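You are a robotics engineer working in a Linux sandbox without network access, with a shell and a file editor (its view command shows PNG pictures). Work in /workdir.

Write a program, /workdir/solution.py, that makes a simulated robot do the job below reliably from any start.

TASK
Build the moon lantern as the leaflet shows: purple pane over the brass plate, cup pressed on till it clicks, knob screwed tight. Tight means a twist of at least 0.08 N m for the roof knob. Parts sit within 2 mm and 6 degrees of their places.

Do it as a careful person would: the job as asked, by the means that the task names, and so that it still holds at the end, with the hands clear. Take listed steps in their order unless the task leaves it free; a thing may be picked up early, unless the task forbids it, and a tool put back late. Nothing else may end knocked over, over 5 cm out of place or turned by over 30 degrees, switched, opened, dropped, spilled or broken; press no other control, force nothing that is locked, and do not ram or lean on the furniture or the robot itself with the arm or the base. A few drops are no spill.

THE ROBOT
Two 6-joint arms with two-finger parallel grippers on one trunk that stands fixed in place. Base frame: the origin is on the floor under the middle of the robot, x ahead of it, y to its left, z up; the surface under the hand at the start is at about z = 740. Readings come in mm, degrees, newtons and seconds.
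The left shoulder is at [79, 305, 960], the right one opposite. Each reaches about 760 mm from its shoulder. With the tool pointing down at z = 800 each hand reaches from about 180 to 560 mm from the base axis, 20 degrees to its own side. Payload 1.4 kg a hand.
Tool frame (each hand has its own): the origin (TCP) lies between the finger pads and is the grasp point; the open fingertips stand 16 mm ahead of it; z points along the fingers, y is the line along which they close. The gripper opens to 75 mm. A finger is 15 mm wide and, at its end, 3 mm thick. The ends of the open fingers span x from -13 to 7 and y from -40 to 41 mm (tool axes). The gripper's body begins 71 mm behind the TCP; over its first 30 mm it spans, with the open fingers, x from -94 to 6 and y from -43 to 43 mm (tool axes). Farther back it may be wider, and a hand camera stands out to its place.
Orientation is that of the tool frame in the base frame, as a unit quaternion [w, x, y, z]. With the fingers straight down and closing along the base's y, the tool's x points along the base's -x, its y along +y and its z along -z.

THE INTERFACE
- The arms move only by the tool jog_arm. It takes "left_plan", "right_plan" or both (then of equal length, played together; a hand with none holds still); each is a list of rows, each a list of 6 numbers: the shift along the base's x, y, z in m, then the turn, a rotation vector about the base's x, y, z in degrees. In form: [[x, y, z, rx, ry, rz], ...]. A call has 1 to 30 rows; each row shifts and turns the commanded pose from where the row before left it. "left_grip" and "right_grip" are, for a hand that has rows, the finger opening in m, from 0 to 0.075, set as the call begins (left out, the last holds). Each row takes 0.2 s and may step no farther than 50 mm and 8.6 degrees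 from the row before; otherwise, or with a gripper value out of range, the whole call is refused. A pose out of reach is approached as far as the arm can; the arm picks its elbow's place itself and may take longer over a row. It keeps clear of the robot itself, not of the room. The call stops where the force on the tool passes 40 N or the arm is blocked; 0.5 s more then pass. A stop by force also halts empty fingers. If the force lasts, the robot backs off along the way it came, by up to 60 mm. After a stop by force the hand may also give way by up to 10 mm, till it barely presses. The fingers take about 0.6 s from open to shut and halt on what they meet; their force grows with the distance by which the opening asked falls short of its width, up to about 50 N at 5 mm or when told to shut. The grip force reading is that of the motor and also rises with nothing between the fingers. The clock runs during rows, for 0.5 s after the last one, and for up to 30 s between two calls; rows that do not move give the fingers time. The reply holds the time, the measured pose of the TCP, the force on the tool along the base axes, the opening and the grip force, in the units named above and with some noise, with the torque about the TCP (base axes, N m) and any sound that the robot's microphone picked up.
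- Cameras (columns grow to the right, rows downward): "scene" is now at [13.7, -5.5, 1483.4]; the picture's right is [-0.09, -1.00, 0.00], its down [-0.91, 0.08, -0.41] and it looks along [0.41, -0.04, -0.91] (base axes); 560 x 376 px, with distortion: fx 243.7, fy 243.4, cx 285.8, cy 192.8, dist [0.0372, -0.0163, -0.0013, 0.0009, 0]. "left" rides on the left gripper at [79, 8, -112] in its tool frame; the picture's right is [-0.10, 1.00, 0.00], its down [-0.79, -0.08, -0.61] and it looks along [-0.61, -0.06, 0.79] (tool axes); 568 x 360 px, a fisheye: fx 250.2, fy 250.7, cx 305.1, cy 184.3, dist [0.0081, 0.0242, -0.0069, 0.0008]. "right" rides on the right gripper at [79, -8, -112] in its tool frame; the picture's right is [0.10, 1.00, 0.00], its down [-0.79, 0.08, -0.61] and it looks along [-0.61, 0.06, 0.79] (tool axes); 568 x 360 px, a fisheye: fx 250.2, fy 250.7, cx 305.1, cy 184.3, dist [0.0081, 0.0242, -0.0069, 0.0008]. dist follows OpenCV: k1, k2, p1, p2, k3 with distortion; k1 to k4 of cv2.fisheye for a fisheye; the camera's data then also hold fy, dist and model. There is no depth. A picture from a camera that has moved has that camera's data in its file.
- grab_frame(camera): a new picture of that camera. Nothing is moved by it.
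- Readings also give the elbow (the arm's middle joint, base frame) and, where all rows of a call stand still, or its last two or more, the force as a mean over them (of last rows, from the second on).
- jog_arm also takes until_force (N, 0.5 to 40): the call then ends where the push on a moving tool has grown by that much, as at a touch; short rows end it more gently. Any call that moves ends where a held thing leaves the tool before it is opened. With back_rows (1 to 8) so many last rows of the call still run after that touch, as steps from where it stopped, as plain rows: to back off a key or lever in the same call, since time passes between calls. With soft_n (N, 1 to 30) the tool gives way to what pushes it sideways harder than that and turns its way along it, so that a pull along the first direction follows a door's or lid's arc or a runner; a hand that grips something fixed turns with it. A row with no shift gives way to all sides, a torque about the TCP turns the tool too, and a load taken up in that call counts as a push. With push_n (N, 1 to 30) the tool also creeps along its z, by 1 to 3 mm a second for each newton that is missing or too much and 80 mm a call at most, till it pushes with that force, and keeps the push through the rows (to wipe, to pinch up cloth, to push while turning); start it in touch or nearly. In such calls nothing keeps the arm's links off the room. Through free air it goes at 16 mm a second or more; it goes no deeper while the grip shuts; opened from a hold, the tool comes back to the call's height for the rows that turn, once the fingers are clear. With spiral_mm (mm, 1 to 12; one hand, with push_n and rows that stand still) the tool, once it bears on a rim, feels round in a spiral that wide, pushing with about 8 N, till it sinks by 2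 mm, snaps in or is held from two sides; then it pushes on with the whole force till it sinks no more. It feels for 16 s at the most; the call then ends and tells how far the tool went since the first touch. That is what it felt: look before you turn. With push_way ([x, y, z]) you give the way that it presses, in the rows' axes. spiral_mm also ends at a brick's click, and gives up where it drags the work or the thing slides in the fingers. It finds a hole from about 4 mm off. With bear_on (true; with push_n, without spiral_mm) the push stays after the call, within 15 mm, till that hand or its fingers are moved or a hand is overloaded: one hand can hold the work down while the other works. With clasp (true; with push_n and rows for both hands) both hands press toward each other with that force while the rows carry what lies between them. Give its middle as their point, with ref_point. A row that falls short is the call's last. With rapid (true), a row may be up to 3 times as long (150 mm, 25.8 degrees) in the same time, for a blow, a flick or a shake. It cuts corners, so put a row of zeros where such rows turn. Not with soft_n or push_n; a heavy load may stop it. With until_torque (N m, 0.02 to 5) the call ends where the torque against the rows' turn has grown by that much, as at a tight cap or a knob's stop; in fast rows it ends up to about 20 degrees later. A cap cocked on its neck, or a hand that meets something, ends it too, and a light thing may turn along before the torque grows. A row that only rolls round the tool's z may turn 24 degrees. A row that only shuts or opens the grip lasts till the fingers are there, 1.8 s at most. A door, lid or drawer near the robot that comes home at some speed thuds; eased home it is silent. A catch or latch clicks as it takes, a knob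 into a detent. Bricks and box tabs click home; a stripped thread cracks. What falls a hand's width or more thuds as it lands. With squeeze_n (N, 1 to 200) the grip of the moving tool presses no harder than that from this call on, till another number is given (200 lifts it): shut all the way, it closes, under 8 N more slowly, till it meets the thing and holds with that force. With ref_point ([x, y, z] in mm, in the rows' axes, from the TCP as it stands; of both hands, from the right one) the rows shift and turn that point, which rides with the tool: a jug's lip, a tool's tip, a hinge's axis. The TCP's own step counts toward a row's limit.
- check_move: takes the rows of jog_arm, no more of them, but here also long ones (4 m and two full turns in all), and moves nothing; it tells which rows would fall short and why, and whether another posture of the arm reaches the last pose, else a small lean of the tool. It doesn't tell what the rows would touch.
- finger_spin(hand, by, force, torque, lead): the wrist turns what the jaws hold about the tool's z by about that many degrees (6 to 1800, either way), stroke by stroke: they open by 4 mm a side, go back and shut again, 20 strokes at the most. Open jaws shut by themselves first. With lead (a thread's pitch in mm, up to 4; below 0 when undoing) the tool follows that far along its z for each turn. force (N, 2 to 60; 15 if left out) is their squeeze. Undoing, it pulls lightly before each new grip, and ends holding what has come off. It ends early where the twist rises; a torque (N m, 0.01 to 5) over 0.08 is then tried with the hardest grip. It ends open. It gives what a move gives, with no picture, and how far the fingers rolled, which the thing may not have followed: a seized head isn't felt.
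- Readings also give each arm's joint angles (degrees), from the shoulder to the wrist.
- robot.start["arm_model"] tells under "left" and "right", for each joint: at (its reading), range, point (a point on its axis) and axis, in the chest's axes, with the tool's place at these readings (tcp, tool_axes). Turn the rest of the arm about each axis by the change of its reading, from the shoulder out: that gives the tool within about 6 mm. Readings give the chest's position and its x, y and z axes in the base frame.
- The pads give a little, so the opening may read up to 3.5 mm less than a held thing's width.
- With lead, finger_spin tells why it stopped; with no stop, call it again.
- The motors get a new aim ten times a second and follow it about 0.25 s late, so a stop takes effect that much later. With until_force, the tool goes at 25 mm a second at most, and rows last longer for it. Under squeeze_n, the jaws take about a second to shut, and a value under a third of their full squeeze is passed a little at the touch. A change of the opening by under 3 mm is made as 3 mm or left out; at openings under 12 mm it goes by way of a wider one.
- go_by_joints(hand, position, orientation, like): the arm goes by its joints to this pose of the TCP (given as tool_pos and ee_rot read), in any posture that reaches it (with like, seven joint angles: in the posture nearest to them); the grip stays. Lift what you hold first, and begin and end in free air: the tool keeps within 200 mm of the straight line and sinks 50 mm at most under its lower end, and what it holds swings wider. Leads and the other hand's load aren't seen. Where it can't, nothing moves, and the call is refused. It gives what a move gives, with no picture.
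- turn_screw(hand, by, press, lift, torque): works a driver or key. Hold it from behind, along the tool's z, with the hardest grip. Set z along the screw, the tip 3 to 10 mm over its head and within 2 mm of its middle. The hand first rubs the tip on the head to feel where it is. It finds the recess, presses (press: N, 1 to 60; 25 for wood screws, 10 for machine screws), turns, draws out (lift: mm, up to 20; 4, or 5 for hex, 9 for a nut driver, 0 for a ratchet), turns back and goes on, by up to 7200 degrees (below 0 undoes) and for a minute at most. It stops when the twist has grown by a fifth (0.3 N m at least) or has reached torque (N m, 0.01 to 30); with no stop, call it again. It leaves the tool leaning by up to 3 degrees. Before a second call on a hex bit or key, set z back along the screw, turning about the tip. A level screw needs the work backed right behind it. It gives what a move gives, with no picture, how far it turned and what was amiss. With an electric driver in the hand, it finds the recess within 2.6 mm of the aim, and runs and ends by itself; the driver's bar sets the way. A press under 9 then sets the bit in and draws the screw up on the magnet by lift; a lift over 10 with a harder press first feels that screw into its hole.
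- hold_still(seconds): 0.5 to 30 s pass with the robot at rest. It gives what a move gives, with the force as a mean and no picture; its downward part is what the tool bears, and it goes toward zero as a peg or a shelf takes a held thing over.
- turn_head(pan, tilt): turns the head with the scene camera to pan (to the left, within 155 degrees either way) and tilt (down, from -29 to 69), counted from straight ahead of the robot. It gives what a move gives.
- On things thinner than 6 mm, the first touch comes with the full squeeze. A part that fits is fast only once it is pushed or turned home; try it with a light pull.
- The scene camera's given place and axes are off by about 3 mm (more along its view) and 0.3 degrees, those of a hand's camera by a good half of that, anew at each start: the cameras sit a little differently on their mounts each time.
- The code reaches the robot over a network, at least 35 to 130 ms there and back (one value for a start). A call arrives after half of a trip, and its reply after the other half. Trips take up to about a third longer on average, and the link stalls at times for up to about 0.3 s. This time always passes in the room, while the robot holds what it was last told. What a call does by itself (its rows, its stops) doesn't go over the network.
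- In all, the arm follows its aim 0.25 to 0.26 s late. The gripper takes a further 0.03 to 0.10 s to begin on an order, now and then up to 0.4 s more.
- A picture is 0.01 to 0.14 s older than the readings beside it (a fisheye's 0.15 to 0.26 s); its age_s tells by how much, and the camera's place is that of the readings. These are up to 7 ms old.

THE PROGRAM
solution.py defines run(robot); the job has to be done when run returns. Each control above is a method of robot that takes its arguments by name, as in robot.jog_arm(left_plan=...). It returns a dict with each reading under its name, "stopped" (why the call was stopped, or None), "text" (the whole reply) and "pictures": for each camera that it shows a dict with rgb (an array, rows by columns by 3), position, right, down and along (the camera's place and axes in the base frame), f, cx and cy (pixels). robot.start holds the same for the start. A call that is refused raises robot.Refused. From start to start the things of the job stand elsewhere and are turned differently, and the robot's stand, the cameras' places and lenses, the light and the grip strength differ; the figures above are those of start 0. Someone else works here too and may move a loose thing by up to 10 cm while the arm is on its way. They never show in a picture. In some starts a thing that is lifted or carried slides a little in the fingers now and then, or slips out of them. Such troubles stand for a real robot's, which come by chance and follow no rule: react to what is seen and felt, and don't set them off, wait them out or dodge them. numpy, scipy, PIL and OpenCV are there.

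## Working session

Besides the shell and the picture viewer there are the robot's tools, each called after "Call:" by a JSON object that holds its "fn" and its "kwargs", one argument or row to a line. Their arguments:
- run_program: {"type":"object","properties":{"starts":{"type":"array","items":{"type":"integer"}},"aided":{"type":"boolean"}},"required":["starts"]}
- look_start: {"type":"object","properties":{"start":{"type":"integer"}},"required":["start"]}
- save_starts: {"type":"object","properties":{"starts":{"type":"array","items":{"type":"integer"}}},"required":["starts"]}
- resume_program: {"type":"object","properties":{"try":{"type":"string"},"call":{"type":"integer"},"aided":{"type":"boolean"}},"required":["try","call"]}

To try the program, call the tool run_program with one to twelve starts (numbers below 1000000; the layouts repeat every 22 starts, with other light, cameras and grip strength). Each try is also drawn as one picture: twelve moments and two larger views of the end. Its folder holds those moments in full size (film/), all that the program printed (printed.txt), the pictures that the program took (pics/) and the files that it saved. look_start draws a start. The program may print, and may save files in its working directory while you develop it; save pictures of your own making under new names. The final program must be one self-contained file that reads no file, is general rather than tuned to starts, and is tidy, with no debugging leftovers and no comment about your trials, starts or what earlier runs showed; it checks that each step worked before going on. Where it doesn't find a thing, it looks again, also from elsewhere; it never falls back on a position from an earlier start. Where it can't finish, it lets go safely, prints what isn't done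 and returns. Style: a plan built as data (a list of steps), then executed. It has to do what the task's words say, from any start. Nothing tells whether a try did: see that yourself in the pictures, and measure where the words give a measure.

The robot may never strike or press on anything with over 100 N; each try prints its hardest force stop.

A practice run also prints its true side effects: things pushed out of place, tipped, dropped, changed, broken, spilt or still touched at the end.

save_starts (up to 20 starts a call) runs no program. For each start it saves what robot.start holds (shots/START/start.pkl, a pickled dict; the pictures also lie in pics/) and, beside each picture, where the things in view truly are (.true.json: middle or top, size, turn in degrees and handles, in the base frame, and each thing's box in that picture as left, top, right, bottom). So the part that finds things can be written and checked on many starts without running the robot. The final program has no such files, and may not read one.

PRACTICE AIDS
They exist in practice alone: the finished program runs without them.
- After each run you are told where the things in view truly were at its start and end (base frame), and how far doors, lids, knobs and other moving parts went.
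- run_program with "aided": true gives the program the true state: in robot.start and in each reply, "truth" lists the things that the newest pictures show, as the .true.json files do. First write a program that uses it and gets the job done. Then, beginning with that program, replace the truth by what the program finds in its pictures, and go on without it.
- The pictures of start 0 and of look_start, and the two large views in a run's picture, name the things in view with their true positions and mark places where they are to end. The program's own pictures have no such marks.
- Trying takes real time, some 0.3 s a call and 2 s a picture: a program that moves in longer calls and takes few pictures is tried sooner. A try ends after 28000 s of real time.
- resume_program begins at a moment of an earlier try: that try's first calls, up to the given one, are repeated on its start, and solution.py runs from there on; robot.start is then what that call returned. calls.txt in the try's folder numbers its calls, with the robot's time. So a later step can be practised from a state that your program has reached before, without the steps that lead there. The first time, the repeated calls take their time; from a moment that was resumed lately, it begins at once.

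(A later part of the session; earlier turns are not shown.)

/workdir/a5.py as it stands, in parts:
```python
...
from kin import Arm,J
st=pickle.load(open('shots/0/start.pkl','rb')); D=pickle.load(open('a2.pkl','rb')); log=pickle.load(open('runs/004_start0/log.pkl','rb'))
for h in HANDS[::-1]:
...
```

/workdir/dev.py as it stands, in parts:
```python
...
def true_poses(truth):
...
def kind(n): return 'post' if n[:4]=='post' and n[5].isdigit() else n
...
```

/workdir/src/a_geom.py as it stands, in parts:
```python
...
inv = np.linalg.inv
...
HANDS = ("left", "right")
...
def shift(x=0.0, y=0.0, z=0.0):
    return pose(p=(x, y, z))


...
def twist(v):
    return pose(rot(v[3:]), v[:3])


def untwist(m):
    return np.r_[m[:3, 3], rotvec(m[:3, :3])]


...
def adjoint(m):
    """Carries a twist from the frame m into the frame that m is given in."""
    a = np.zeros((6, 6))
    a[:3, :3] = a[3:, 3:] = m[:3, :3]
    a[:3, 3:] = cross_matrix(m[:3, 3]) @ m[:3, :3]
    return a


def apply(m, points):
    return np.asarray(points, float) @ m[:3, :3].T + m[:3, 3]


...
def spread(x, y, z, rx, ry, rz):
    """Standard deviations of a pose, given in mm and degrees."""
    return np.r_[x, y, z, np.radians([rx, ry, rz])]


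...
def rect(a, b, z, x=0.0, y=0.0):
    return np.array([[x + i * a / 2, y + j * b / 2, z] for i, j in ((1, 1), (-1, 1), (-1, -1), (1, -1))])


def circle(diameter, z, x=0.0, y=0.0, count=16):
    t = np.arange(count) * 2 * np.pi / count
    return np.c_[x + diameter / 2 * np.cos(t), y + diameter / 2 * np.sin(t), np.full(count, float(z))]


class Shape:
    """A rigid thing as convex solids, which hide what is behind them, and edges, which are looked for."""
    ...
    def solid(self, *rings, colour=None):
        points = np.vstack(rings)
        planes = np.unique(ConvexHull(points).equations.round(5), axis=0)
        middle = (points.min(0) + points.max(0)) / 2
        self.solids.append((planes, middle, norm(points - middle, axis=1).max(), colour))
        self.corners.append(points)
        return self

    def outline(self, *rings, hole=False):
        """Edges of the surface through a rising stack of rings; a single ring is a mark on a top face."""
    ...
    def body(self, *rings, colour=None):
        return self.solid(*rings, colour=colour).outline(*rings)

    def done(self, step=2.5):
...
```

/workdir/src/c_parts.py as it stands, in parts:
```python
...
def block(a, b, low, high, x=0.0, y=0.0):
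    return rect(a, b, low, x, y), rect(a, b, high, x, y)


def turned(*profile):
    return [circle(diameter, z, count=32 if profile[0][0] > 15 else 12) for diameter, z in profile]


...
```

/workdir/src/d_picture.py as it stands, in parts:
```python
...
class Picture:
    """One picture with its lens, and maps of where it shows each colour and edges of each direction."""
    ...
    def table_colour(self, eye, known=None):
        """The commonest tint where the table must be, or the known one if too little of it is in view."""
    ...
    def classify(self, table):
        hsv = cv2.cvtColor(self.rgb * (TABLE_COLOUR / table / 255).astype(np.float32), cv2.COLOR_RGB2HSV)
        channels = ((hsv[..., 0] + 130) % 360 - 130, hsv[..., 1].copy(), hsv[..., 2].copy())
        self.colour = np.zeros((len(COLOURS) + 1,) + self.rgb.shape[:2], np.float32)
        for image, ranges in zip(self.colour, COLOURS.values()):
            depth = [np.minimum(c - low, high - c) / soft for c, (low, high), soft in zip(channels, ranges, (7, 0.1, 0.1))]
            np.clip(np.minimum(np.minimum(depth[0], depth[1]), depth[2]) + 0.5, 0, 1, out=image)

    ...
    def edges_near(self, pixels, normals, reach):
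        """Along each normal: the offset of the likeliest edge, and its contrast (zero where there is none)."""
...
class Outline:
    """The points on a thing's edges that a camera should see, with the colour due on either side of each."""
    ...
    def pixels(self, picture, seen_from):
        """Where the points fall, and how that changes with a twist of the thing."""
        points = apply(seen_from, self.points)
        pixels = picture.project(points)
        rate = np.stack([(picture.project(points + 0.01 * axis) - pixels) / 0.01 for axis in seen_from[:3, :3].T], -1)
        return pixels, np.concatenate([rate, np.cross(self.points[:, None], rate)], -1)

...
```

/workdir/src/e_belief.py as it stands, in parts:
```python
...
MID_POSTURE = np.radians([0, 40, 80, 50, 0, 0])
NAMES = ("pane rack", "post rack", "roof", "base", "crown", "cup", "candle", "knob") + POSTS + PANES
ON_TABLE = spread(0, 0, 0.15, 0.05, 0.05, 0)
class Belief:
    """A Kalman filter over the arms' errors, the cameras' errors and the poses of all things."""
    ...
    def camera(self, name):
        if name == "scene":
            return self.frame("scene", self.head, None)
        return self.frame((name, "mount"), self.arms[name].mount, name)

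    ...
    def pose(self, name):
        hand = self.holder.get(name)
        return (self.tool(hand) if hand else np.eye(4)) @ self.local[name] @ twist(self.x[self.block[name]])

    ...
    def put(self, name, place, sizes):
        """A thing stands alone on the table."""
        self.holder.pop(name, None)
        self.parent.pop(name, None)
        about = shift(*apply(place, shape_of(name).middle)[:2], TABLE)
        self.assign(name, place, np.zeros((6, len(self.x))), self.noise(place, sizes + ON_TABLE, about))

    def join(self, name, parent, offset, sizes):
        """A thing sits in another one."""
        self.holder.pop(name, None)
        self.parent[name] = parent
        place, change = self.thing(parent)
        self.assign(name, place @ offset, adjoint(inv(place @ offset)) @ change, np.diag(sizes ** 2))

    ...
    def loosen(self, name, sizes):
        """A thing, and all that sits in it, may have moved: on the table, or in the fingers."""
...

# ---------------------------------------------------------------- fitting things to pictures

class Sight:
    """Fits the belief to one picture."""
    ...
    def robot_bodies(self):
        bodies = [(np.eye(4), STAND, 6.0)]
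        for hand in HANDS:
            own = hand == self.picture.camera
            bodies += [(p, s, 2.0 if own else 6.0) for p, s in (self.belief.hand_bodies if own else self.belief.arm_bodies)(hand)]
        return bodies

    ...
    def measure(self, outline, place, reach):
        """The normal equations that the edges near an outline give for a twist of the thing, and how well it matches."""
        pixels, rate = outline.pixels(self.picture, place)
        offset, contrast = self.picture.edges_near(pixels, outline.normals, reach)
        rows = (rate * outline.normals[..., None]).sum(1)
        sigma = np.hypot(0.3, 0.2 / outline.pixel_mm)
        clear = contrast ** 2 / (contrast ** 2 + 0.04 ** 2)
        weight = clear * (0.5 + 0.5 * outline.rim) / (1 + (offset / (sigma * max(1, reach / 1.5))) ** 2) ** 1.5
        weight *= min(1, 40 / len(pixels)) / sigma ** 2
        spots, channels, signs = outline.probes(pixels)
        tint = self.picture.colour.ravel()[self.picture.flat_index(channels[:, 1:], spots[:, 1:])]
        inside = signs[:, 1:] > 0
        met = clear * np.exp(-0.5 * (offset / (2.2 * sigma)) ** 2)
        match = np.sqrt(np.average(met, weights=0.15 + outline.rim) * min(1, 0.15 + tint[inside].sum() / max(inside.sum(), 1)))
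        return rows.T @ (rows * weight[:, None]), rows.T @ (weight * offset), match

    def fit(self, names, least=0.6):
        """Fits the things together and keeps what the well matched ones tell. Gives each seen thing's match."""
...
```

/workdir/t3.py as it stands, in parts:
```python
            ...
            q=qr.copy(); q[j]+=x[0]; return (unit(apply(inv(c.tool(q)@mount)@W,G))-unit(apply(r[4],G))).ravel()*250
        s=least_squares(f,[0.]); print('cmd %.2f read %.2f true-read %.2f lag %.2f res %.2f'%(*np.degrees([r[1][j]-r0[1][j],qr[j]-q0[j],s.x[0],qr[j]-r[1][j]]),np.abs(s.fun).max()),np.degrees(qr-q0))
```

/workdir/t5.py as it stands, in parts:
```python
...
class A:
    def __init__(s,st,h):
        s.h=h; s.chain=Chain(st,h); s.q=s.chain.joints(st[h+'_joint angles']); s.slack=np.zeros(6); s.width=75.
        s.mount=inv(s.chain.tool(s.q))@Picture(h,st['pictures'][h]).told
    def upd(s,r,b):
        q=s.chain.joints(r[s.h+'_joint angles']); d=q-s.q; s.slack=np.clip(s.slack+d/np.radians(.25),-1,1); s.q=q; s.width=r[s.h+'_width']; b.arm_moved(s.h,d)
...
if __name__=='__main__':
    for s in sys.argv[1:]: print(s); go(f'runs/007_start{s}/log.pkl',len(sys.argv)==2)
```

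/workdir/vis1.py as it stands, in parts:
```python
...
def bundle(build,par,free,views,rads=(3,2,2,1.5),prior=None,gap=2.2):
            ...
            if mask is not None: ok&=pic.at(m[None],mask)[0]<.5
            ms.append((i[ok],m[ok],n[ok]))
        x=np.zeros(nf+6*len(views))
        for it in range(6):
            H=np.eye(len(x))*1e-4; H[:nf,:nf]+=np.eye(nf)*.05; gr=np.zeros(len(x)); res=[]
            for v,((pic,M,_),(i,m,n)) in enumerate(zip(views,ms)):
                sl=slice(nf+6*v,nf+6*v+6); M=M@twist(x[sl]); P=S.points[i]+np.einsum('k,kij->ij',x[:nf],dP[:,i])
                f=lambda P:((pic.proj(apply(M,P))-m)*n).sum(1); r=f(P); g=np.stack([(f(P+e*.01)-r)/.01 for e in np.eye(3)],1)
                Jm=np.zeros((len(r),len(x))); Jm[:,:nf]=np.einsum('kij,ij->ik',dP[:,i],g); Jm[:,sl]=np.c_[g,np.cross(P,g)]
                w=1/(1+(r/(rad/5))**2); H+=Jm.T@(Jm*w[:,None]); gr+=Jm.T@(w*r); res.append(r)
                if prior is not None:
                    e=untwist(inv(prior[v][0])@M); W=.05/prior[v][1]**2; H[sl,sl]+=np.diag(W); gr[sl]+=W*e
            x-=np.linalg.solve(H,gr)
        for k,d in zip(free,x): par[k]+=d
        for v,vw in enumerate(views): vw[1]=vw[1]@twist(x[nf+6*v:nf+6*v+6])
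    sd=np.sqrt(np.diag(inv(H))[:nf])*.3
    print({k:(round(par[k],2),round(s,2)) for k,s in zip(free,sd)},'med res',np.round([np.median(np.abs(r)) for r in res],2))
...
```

View /workdir/v/a.png

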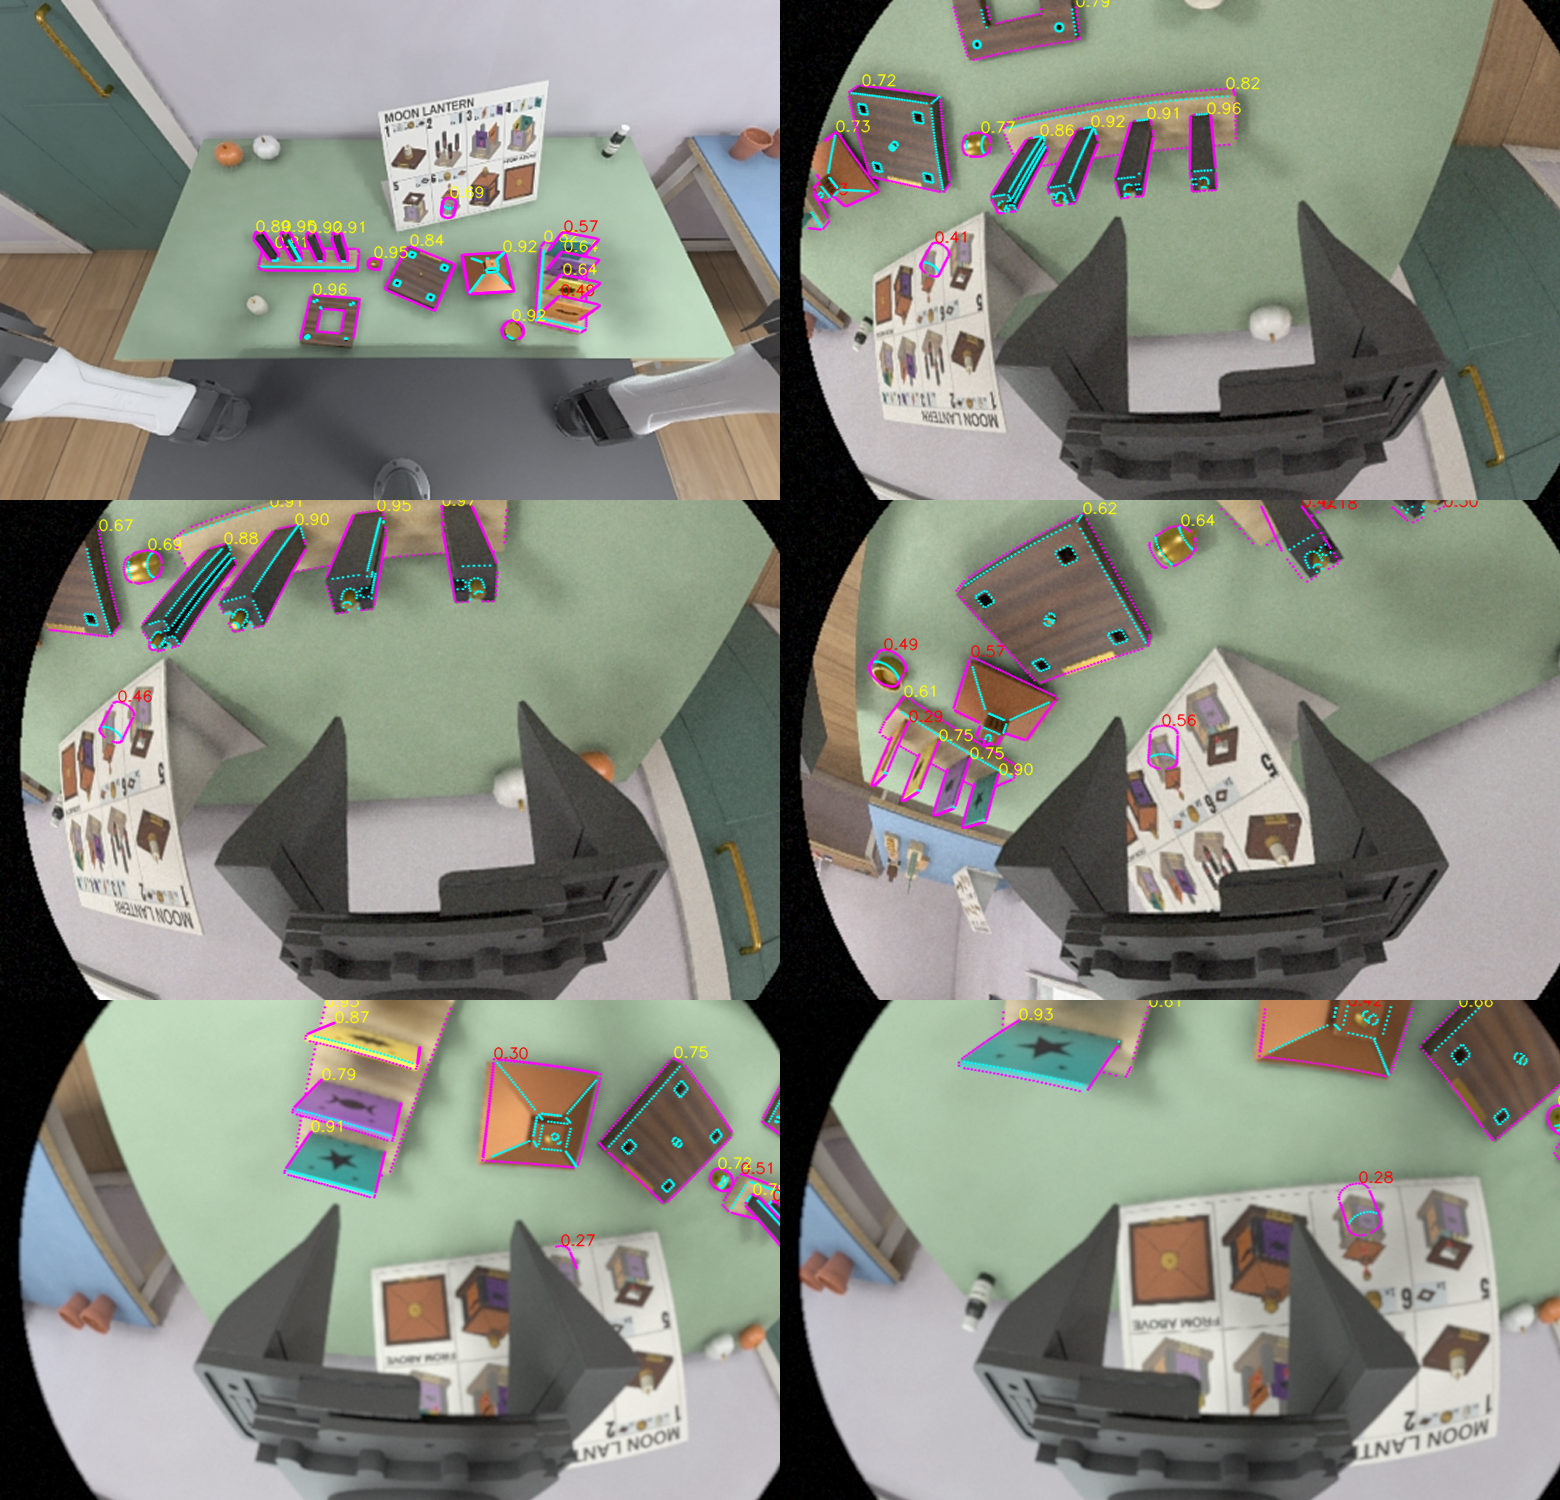

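```bash
cd /workdir; python - <<'EOF'
s=open('src/e_belief.py').read()
s=s.replace('''        return rows.T @ (rows * weight[:, None]), rows.T @ (weight * offset), match
''','''        normal, middle = rows.T @ (rows * weight[:, None]), outline.points.mean(0)
        bias = np.hypot(0.12, 0.3 * outline.pixel_mm.mean())
        lever = np.sqrt(((outline.points - middle) ** 2).sum(1).mean())
        carry = adjoint(shift(*middle)) * np.repeat([bias, 0.6 * bias / lever], 3)
        damp = inv(np.eye(6) + normal @ carry @ carry.T)
        return damp @ normal, damp @ rows.T @ (weight * offset), match
''')
open('src/e_belief.py','w').write(s)
EOF
cat > t6.py <<'EOF'
from t5 import *
# collect views: camera pose from fitting with things at truth
V=[]
files=[f'runs/007_start{s}/log.pkl' for s in range(22,33)]+['runs/003_start0/log.pkl','runs/004_start0/log.pkl']
for f in files:
    L=pickle.load(open(f,'rb')); arms={h:A(L[0][1],h) for h in HANDS}; b=Belief(arms); tab={}; TP={}
    for t,r,c in L: TP={**true_poses(r.get('truth',[])),**TP}
    for n,M in TP.items(): b.put(n,M,spread(.4,.4,0,0,0,.4))
    for n in PANES:
        if n in TP: b.parent[n]='pane rack'; b.loosen(n,spread(0,1,0,3,0,0))
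    for n in POSTS:
        if n in TP: b.parent[n]='post rack'
    for k,(t,r,c) in enumerate(L[1:]):
        for h in HANDS:
            if h+'_joint angles' in r: arms[h].upd(r,b)
        if t[:4]!='grab': continue
        cam=t[5:]; p=Picture(cam,r['pictures'][cam])
        if cam=='scene': b.head=p.told
        tab[cam]=p.table_colour(b.camera(cam)[0],tab.get(cam)); p.classify(tab[cam]); S=Sight(b,p)
        m=S.fit(list(b.local),.5); print(f[5:16],cam,' '.join('%s %.2f'%(n.replace('post ','p').replace('pane ','g')[:5],v) for n,v in m.items())) if k%9==0 else 0
        if sum(v>.7 for v in m.values())>=3: V.append(dict(f=f,cam=cam,data=r['pictures'][cam],tab=tab[cam],eye=b.camera(cam)[0],poses={n:b.pose(n) for n in b.local},truth=TP,robot=[(pl,[FINGERS[0][1],FINGERS[1][1],PALM,CAMERA,LINK,STAND].index(sh),mg) for pl,sh,mg in S.robot_bodies()],m=m))
pickle.dump(V,open('t6.pkl','wb')); print(len(V))
EOF
python t6.py | cut -c1-190
```

```text
007_start22 left base 0.66 roof 0.70 cup 0.75 knob 0.71 grack 0.64 p4 0.97 purpl 0.93 orang 0.66 teal 0.89 yello 0.73 prack 0.96
007_start23 left base 0.65 roof 0.69 cup 0.77 grack 0.70 p2 0.93 p3 0.96 p4 0.88 purpl 0.81 orang 0.38 teal 0.84 yello 0.56 prack 0.74Traceback (most recent call last):
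  File "/workdir/t6.py", line 7, in <module>
    for t,r,c in L: TP={**true_poses(r.get('truth',[])),**TP}
                          ~~~~~~~~~~^^^^^^^^^^^^^^^^^^^
  File "/workdir/dev.py", line 12, in true_poses
    elif n!='leaflet': out[{'lantern base':'base','battery candle':'candle','lantern crown':'crown','lantern roof':'roof','candle cup':'cup','pane holder':'pane rack','post holder':'post rack'}[n]]=shift(x,y,t['foot_top_z'][0])@Y
                           ~~~~~~~~~~~~~~~~~~~~~~~~~~~~~~~~~~~~~~~~~~~~~~~~~~~~~~~~~~~~~~~~~~~~~~~~~~~~~~~~~~~~~~~~~~~~~~~~~~~~~~~~~~~~~~~~~~~~~~~~~~~~~~~~~~~~~~~~~~~~~~~~~~~~~~~~~~~~~~~~~~~~~~^^^
KeyError: 'pumpkin ornament'
```

```bash
cd /workdir; sed -i "s/elif n!='leaflet': out/elif n.split()[0] in('lantern','battery','candle','pane','post'): out/" dev.py; python t6.py | tail -1
cat > t7.py <<'EOF'
from dev import *
import inspect, scipy.sparse as sp, scipy.sparse.linalg as spl
V=pickle.load(open('t6.pkl','rb'))
def base(a=132,h=20,s=14,d=8,z=28,p=45):
    S=Shape().body(*block(a,a,0,h),colour='walnut').body(*turned((d,h),(d,z)),colour='brass')
    for q in QUARTERS: S.outline(apply(q,rect(s,s,h,p,p)))
    return S
def post(a=20,g=5,e=5,h=100,d=7,z2=107.5,d1=4):
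    r=a/2; corner=[(r,r),(g/2,r),(g/2,r-e),(-g/2,r-e),(-g/2,r),(-r,r)]; ring=np.array(corner+[(-r,-r)]+[(y,x) for x,y in corner[:0:-1]],float)
    S=Shape().solid(*block(a,a,0,h),colour='black').outline(*[np.c_[ring,np.full(len(ring),z)] for z in(0,h)])
    return S.body(*turned((d,h),(d,z2),(d1,110)),colour='brass')
def crown(a=120,b=61,h=12,d=8,p=45):
    S=Shape().outline(*block(a,a,0,h)).outline(*block(b,b,0,h),hole=True)
    for q in QUARTERS: S.solid(*[apply(q,r) for r in block(a,(a-b)/2,0,h,0,(a+b)/4)],colour='walnut').outline(apply(q,circle(d,h,p,p)))
    return S
def roof(a=112,z0=6,z1=9,b=28,z2=37,c=28,z3=57,d=6,z4=67):
    return Shape().body(*block(a,a,z0,z1),rect(b,b,z2),colour='copper').body(*block(c,c,z2,z3),colour='copper').body(*turned((d,z3),(d,z4)),colour='brass')
def cup(a=44,h=20): return Shape().body(*turned((a,0),(a,h)),colour='brass')
def candle(a=36.5,h=43): return Shape().body(*turned((a,0),(a,h)),colour='white').solid(*turned((4,h),(9,51),(1,62)))
def knob(d0=24,z0=4,z1=7,d1=28,z2=19,d3=22,z3=26,d4=8,z4=30): return Shape().body(*turned((d0,0),(d0,z0),(d1,z1),(d1,z2),(d3,z3),(d4,z4)),colour='brass').solid(*turned((7,30),(1,35)),colour='brass')
def prack(a=250,b=56,h=20,z=0): return Shape().body(*block(a,b,z,h),colour='beech')
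def grack(a=104,b=216,h=24,z=0): return Shape().body(*block(a,b,z,h),colour='beech')
def pane(a=79,t=4,h=98): return Shape().body(*block(a,t,0,h),colour='yellow')
B={'base':base,'post':post,'crown':crown,'roof':roof,'cup':cup,'candle':candle,'knob':knob,'post rack':prack,'pane rack':grack,'pane':pane}
par={k:{n:float(v.default) for n,v in inspect.signature(f).parameters.items()} for k,f in B.items()}
col={}; 
def ix(key,n):
    if key not in col: col[key]=(sum(v[1] for v in col.values()),n)
    return col[key][0]
RB=[FINGERS[0][1],FINGERS[1][1],PALM,CAMERA,LINK,STAND]; TH={}
for v in V:
    v['p']=Picture(v['cam'],v['data'])
    for n,M in v['poses'].items(): TH[v['f'],n]=[M,v['truth'][n]]
for it,reach in enumerate((4,3,2.5,2,1.5,1.5)):
    S={k:B[k](**par[k]).done(3) for k in B}; dP={}
    for k in B:
        dP[k]=[]
        for n in par[k]:
            S2=B[k](**dict(par[k],**{n:par[k][n]+.05})); a,b=(np.array([e[j] for e in S2.edges])[S[k].edge] for j in(0,1)); dP[k].append((a+S[k].part[:,None]*(b-a)-S[k].points)/.05)
        dP[k]=np.array(dP[k]); ix(k,len(par[k]))
    tree={k:cKDTree(S[k].points) for k in B}; blocks=[]; st={k:[] for k in B}
    for vi,v in enumerate(V):
        p=v['p']; back=inv(v['eye']); Ms={n:back@TH[v['f'],n][0] for n in v['poses']}; rob=[(back@pl,RB[i],mg) for pl,i,mg in v['robot']]
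        for n in v['m']:
            k=kind(n); o=Outline(p,S[k],Ms[n],rob+[(Ms[j],S[kind(j)],-.3) for j in Ms if j!=n])
            if len(o.points)<8: continue
            u,rate=o.pixels(p,Ms[n]); off,con=p.edges_near(u,o.normals,reach); rows=(rate*o.normals[...,None]).sum(1)
            w=con**2/(con**2+.05**2)/(1+(off/(.35*reach/1.5))**2)**1.5/.35**2*min(1,40/len(u))*(.2 if v['cam']=='scene' else 1)*np.minimum(1,1/o.pixel_mm)
            Jd=np.einsum('kij,ij->ik',dP[k][:,tree[k].query(o.points)[1]],rows[:,:3])
            J=np.c_[Jd,rows,-rows@adjoint(inv(Ms[n]))]; c=np.r_[ix(k,0)+np.arange(len(par[k])),ix((v['f'],n),6)+np.arange(6),ix(vi,6)+np.arange(6)]
            blocks.append((c,J.T@(J*w[:,None]),J.T@(w*off))); st[k]+=list(np.abs(off[o.rim]))
    N=sum(v[1] for v in col.values()); H=np.eye(N)*1e-3; g=np.zeros(N)
    for c,h,gg in blocks: H[np.ix_(c,c)]+=h; g[c]+=gg
    for k in B: c=ix(k,0)+np.arange(len(par[k])); H[c,c]+=.3
    for key,(M,T) in TH.items():
        if key not in col: continue
        c=ix(key,6)+np.arange(6); sd=spread(.3,.3,.02,.02,.02,.3); A_=np.eye(6); k=kind(key[1])
        if k=='pane': sd=spread(.3,1,.02,2,.05,.3)
        if k=='knob': sd=spread(.3,.3,.3,1,3,.1)
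        if k=='post': sd=spread(.3,.3,.1,.1,.1,.3)
        H[c,c]+=1/sd**2; g[c]-=untwist(inv(T)@M)/sd**2
    Hi=inv(H); x=Hi@g
    for k in B:
        for i,n in enumerate(par[k]): par[k][n]+=x[ix(k,0)+i]
    for key in TH:
        if key in col: TH[key][0]=TH[key][0]@twist(x[ix(key,6):][:6])
    for vi,v in enumerate(V): v['eye']=v['eye']@twist(x[ix(vi,6):][:6])
for k in B: print(k,'res %.2f'%np.median(st[k]),' '.join('%s=%.2f(%.2f)'%(n,v,np.sqrt(Hi[ix(k,0)+i,ix(k,0)+i])) for i,(n,v) in enumerate(par[k].items())))
for k in('pane','knob','post'):
    E=np.array([untwist(inv(T)@M)*[1,1,1,57.3,57.3,57.3] for key,(M,T) in TH.items() if kind(key[1])==k]); print(k,E.mean(0),E.std(0))
print('pane in rack',np.array([untwist(inv(TH[key[0],'pane rack'][0])@M)*[1,1,1,57.3,57.3,57.3] for key,(M,T) in TH.items() if kind(key[1])=='pane'])[:12])
print('scene cam err',np.array([untwist(inv(v['p'].told)@v['eye'])*[1,1,1,57.3,57.3,57.3] for v in V if v['cam']=='scene']))
for v in V: del v['p']; v['poses']={n:TH[v['f'],n][0] for n in v['poses']}
pickle.dump(V,open('t7.pkl','wb'))
EOF
time python t7.py
```

```text
007_start32 left base 0.73 crown 0.87 roof 0.43 cup 0.82 grack 0.78 p1 0.90 p2 0.93 p3 0.95 p4 0.87 purpl 0.89 orang 0.82 yello 0.87 prack 0.72Traceback (most recent call last):
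  File "/workdir/t6.py", line 6, in <module>
    L=pickle.load(open(f,'rb')); arms={h:A(L[0][1],h) for h in HANDS}; b=Belief(arms); tab={}; TP={}
                                         ~^^^^^^^^^^^
  File "/workdir/t5.py", line 4, in __init__
    s.h=h; s.chain=Chain(st,h); s.q=s.chain.joints(st[h+'_joint angles']); s.slack=np.zeros(6); s.width=75.
                   ~~~~~^^^^^^
  File "/workdir/src/b_kin.py", line 24, in __init__
    model, used = start["arm_model"][hand], [0, 1, 3, 4, 5, 6]
                  ~~~~~^^^^^^^^^^^^^
KeyError: 'arm_model'
Traceback (most recent call last):
  File "/workdir/t7.py", line 3, in <module>
    V=pickle.load(open('t6.pkl','rb'))
                  ~~~~^^^^^^^^^^^^^^^
FileNotFoundError: [Errno 2] No such file or directory: 't6.pkl'

real	0m2.072s
user	0m1.005s
sys	0m0.138s
```

```bash
cd /workdir; sed -i "s#,\['runs/003#XX#; s#\['runs/003_start0/log.pkl','runs/004_start0/log.pkl'\]#['runs/004_start0/log.pkl']#" t6.py; python t6.py | tail -1;  time python t7.py
```

```text
98Traceback (most recent call last):
  File "/workdir/t7.py", line 45, in <module>
    k=kind(n); o=Outline(p,S[k],Ms[n],rob+[(Ms[j],S[kind(j)],-.3) for j in Ms if j!=n])
                                                  ~^^^^^^^^^
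KeyError: 'purple'

real	0m1.801s
user	0m1.136s
sys	0m0.552s
```

```bash
cd /workdir; sed -i '/^def kind/d' dev.py;  time python t7.py
```

```text
base res 0.20 a=131.74(0.04) h=21.57(0.06) s=14.36(0.06) d=5.53(0.19) z=27.45(0.19) p=44.97(0.03)
post res 0.09 a=20.13(0.02) g=4.88(0.08) e=4.82(0.14) h=100.08(0.06) d=7.09(0.08) z2=108.10(0.15) d1=4.22(0.11)
crown res 0.11 a=120.01(0.06) b=59.99(0.10) h=11.85(0.07) d=7.67(0.08) p=45.07(0.04)
roof res 0.11 a=111.96(0.05) z0=12.63(0.10) z1=12.66(0.08) b=32.56(0.70) z2=35.63(0.19) c=27.62(0.08) z3=55.84(0.11) d=3.88(0.15) z4=66.56(0.19)
cup res 0.23 a=43.85(0.05) h=18.96(0.08)
candle res 0.19 a=36.48(0.07) h=40.75(0.12)
knob res 0.18 d0=22.32(0.14) z0=4.00(1.82) z1=6.34(0.07) d1=27.96(0.08) z2=19.99(0.10) d3=19.87(0.81) z3=24.87(0.39) d4=3.76(1.72) z4=30.40(0.62)
post rack res 0.26 a=249.92(0.12) b=55.86(0.06) h=19.43(0.07) z=3.03(0.11)
pane rack res 0.32 a=103.65(0.07) b=215.81(0.14) h=22.84(0.10) z=1.58(0.14)
pane res 0.17 a=78.99(0.05) t=4.10(0.02) h=96.98(0.11)
pane [ 0.05  2.14 -0.01  3.86  0.   -0.12] [0.2  1.03 0.01 1.09 0.01 0.22]
knob [ 0.08 -0.01 -0.03  0.18 -0.22  0.  ] [0.18 0.12 0.22 0.29 0.5  0.  ]
post [-0.03 -0.01 -0.01 -0.   -0.01  0.01] [0.18 0.15 0.02 0.02 0.02 0.09]
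pane in rack [[ -0.49  25.62   7.97   0.83   0.02   0.4 ]
 [  0.08 -87.46   8.02   0.2    0.     0.48]
 [ -0.53  82.34   7.94   1.23   0.02   0.31]
 [  0.   -30.36   7.98   0.8   -0.     0.39]
 [ -0.39  25.53   7.99   0.58   0.01   0.25]
 [ -0.06 -88.74   8.05  -0.51  -0.     0.41]
 [ -0.61  83.45   7.9    3.98   0.02   0.27]
 [ -0.02 -30.42   7.99   0.6    0.01   0.13]
 [ -0.54  26.81   7.93   1.35   0.01   0.21]
 [ -0.22 -88.01   8.05  -0.83   0.     0.03]
 [ -0.33  82.58   7.94   1.08   0.02   0.25]
 [ -0.33 -31.17   8.01   0.08  -0.     0.18]]
scene cam err [[ 4.56  0.05  1.54 -0.03 -0.41  0.16]
 [ 2.88  0.54  1.27  0.22  0.19  0.18]
 [-1.65 -3.99 -1.37 -0.47  0.21  0.21]
 [ 2.4   1.23  9.34 -0.21 -0.37 -0.1 ]
 [ 1.54  7.43 -0.85  0.34 -0.02  0.4 ]
 [ 0.94 -2.66  2.3  -0.33  0.22  0.21]
 [ 1.4   2.26 -3.95  0.11 -0.4  -0.07]
 [ 0.17  1.95  6.58  0.03 -0.07  0.35]
 [ 0.25  1.18  0.26  0.   -0.11  0.13]
 [ 0.72  0.52  4.31  0.11 -0.07  0.22]
 [ 0.52 -0.47 -1.51 -0.04  0.28 -0.05]]
real	1m16.489s
user	1m12.768s
sys	0m2.877s
```

```bash
cd /workdir; ls; wc -l src/*.py dev.py t5.py
```

```text
a1.pkl
a1.py
a2.pkl
a2.py
a3.py
a4.py
a5.py
a6.py
a7.py
a8.py
crop.py
dev.py
e6.py
e7.py
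explib.py
kin.py
mont.py
pics
runs
shots
solution.py
src
start0
t1.py
t2.pkl
t2.py
t3.py
t4.py
t5.py
t6.pkl
t6.py
t7.pkl
t7.py
v
vis0.py
vis1.py
  189 src/a_geom.py
   77 src/b_kin.py
   99 src/c_parts.py
  155 src/d_picture.py
  356 src/e_belief.py
   23 dev.py
   39 t5.py
  938 total
```

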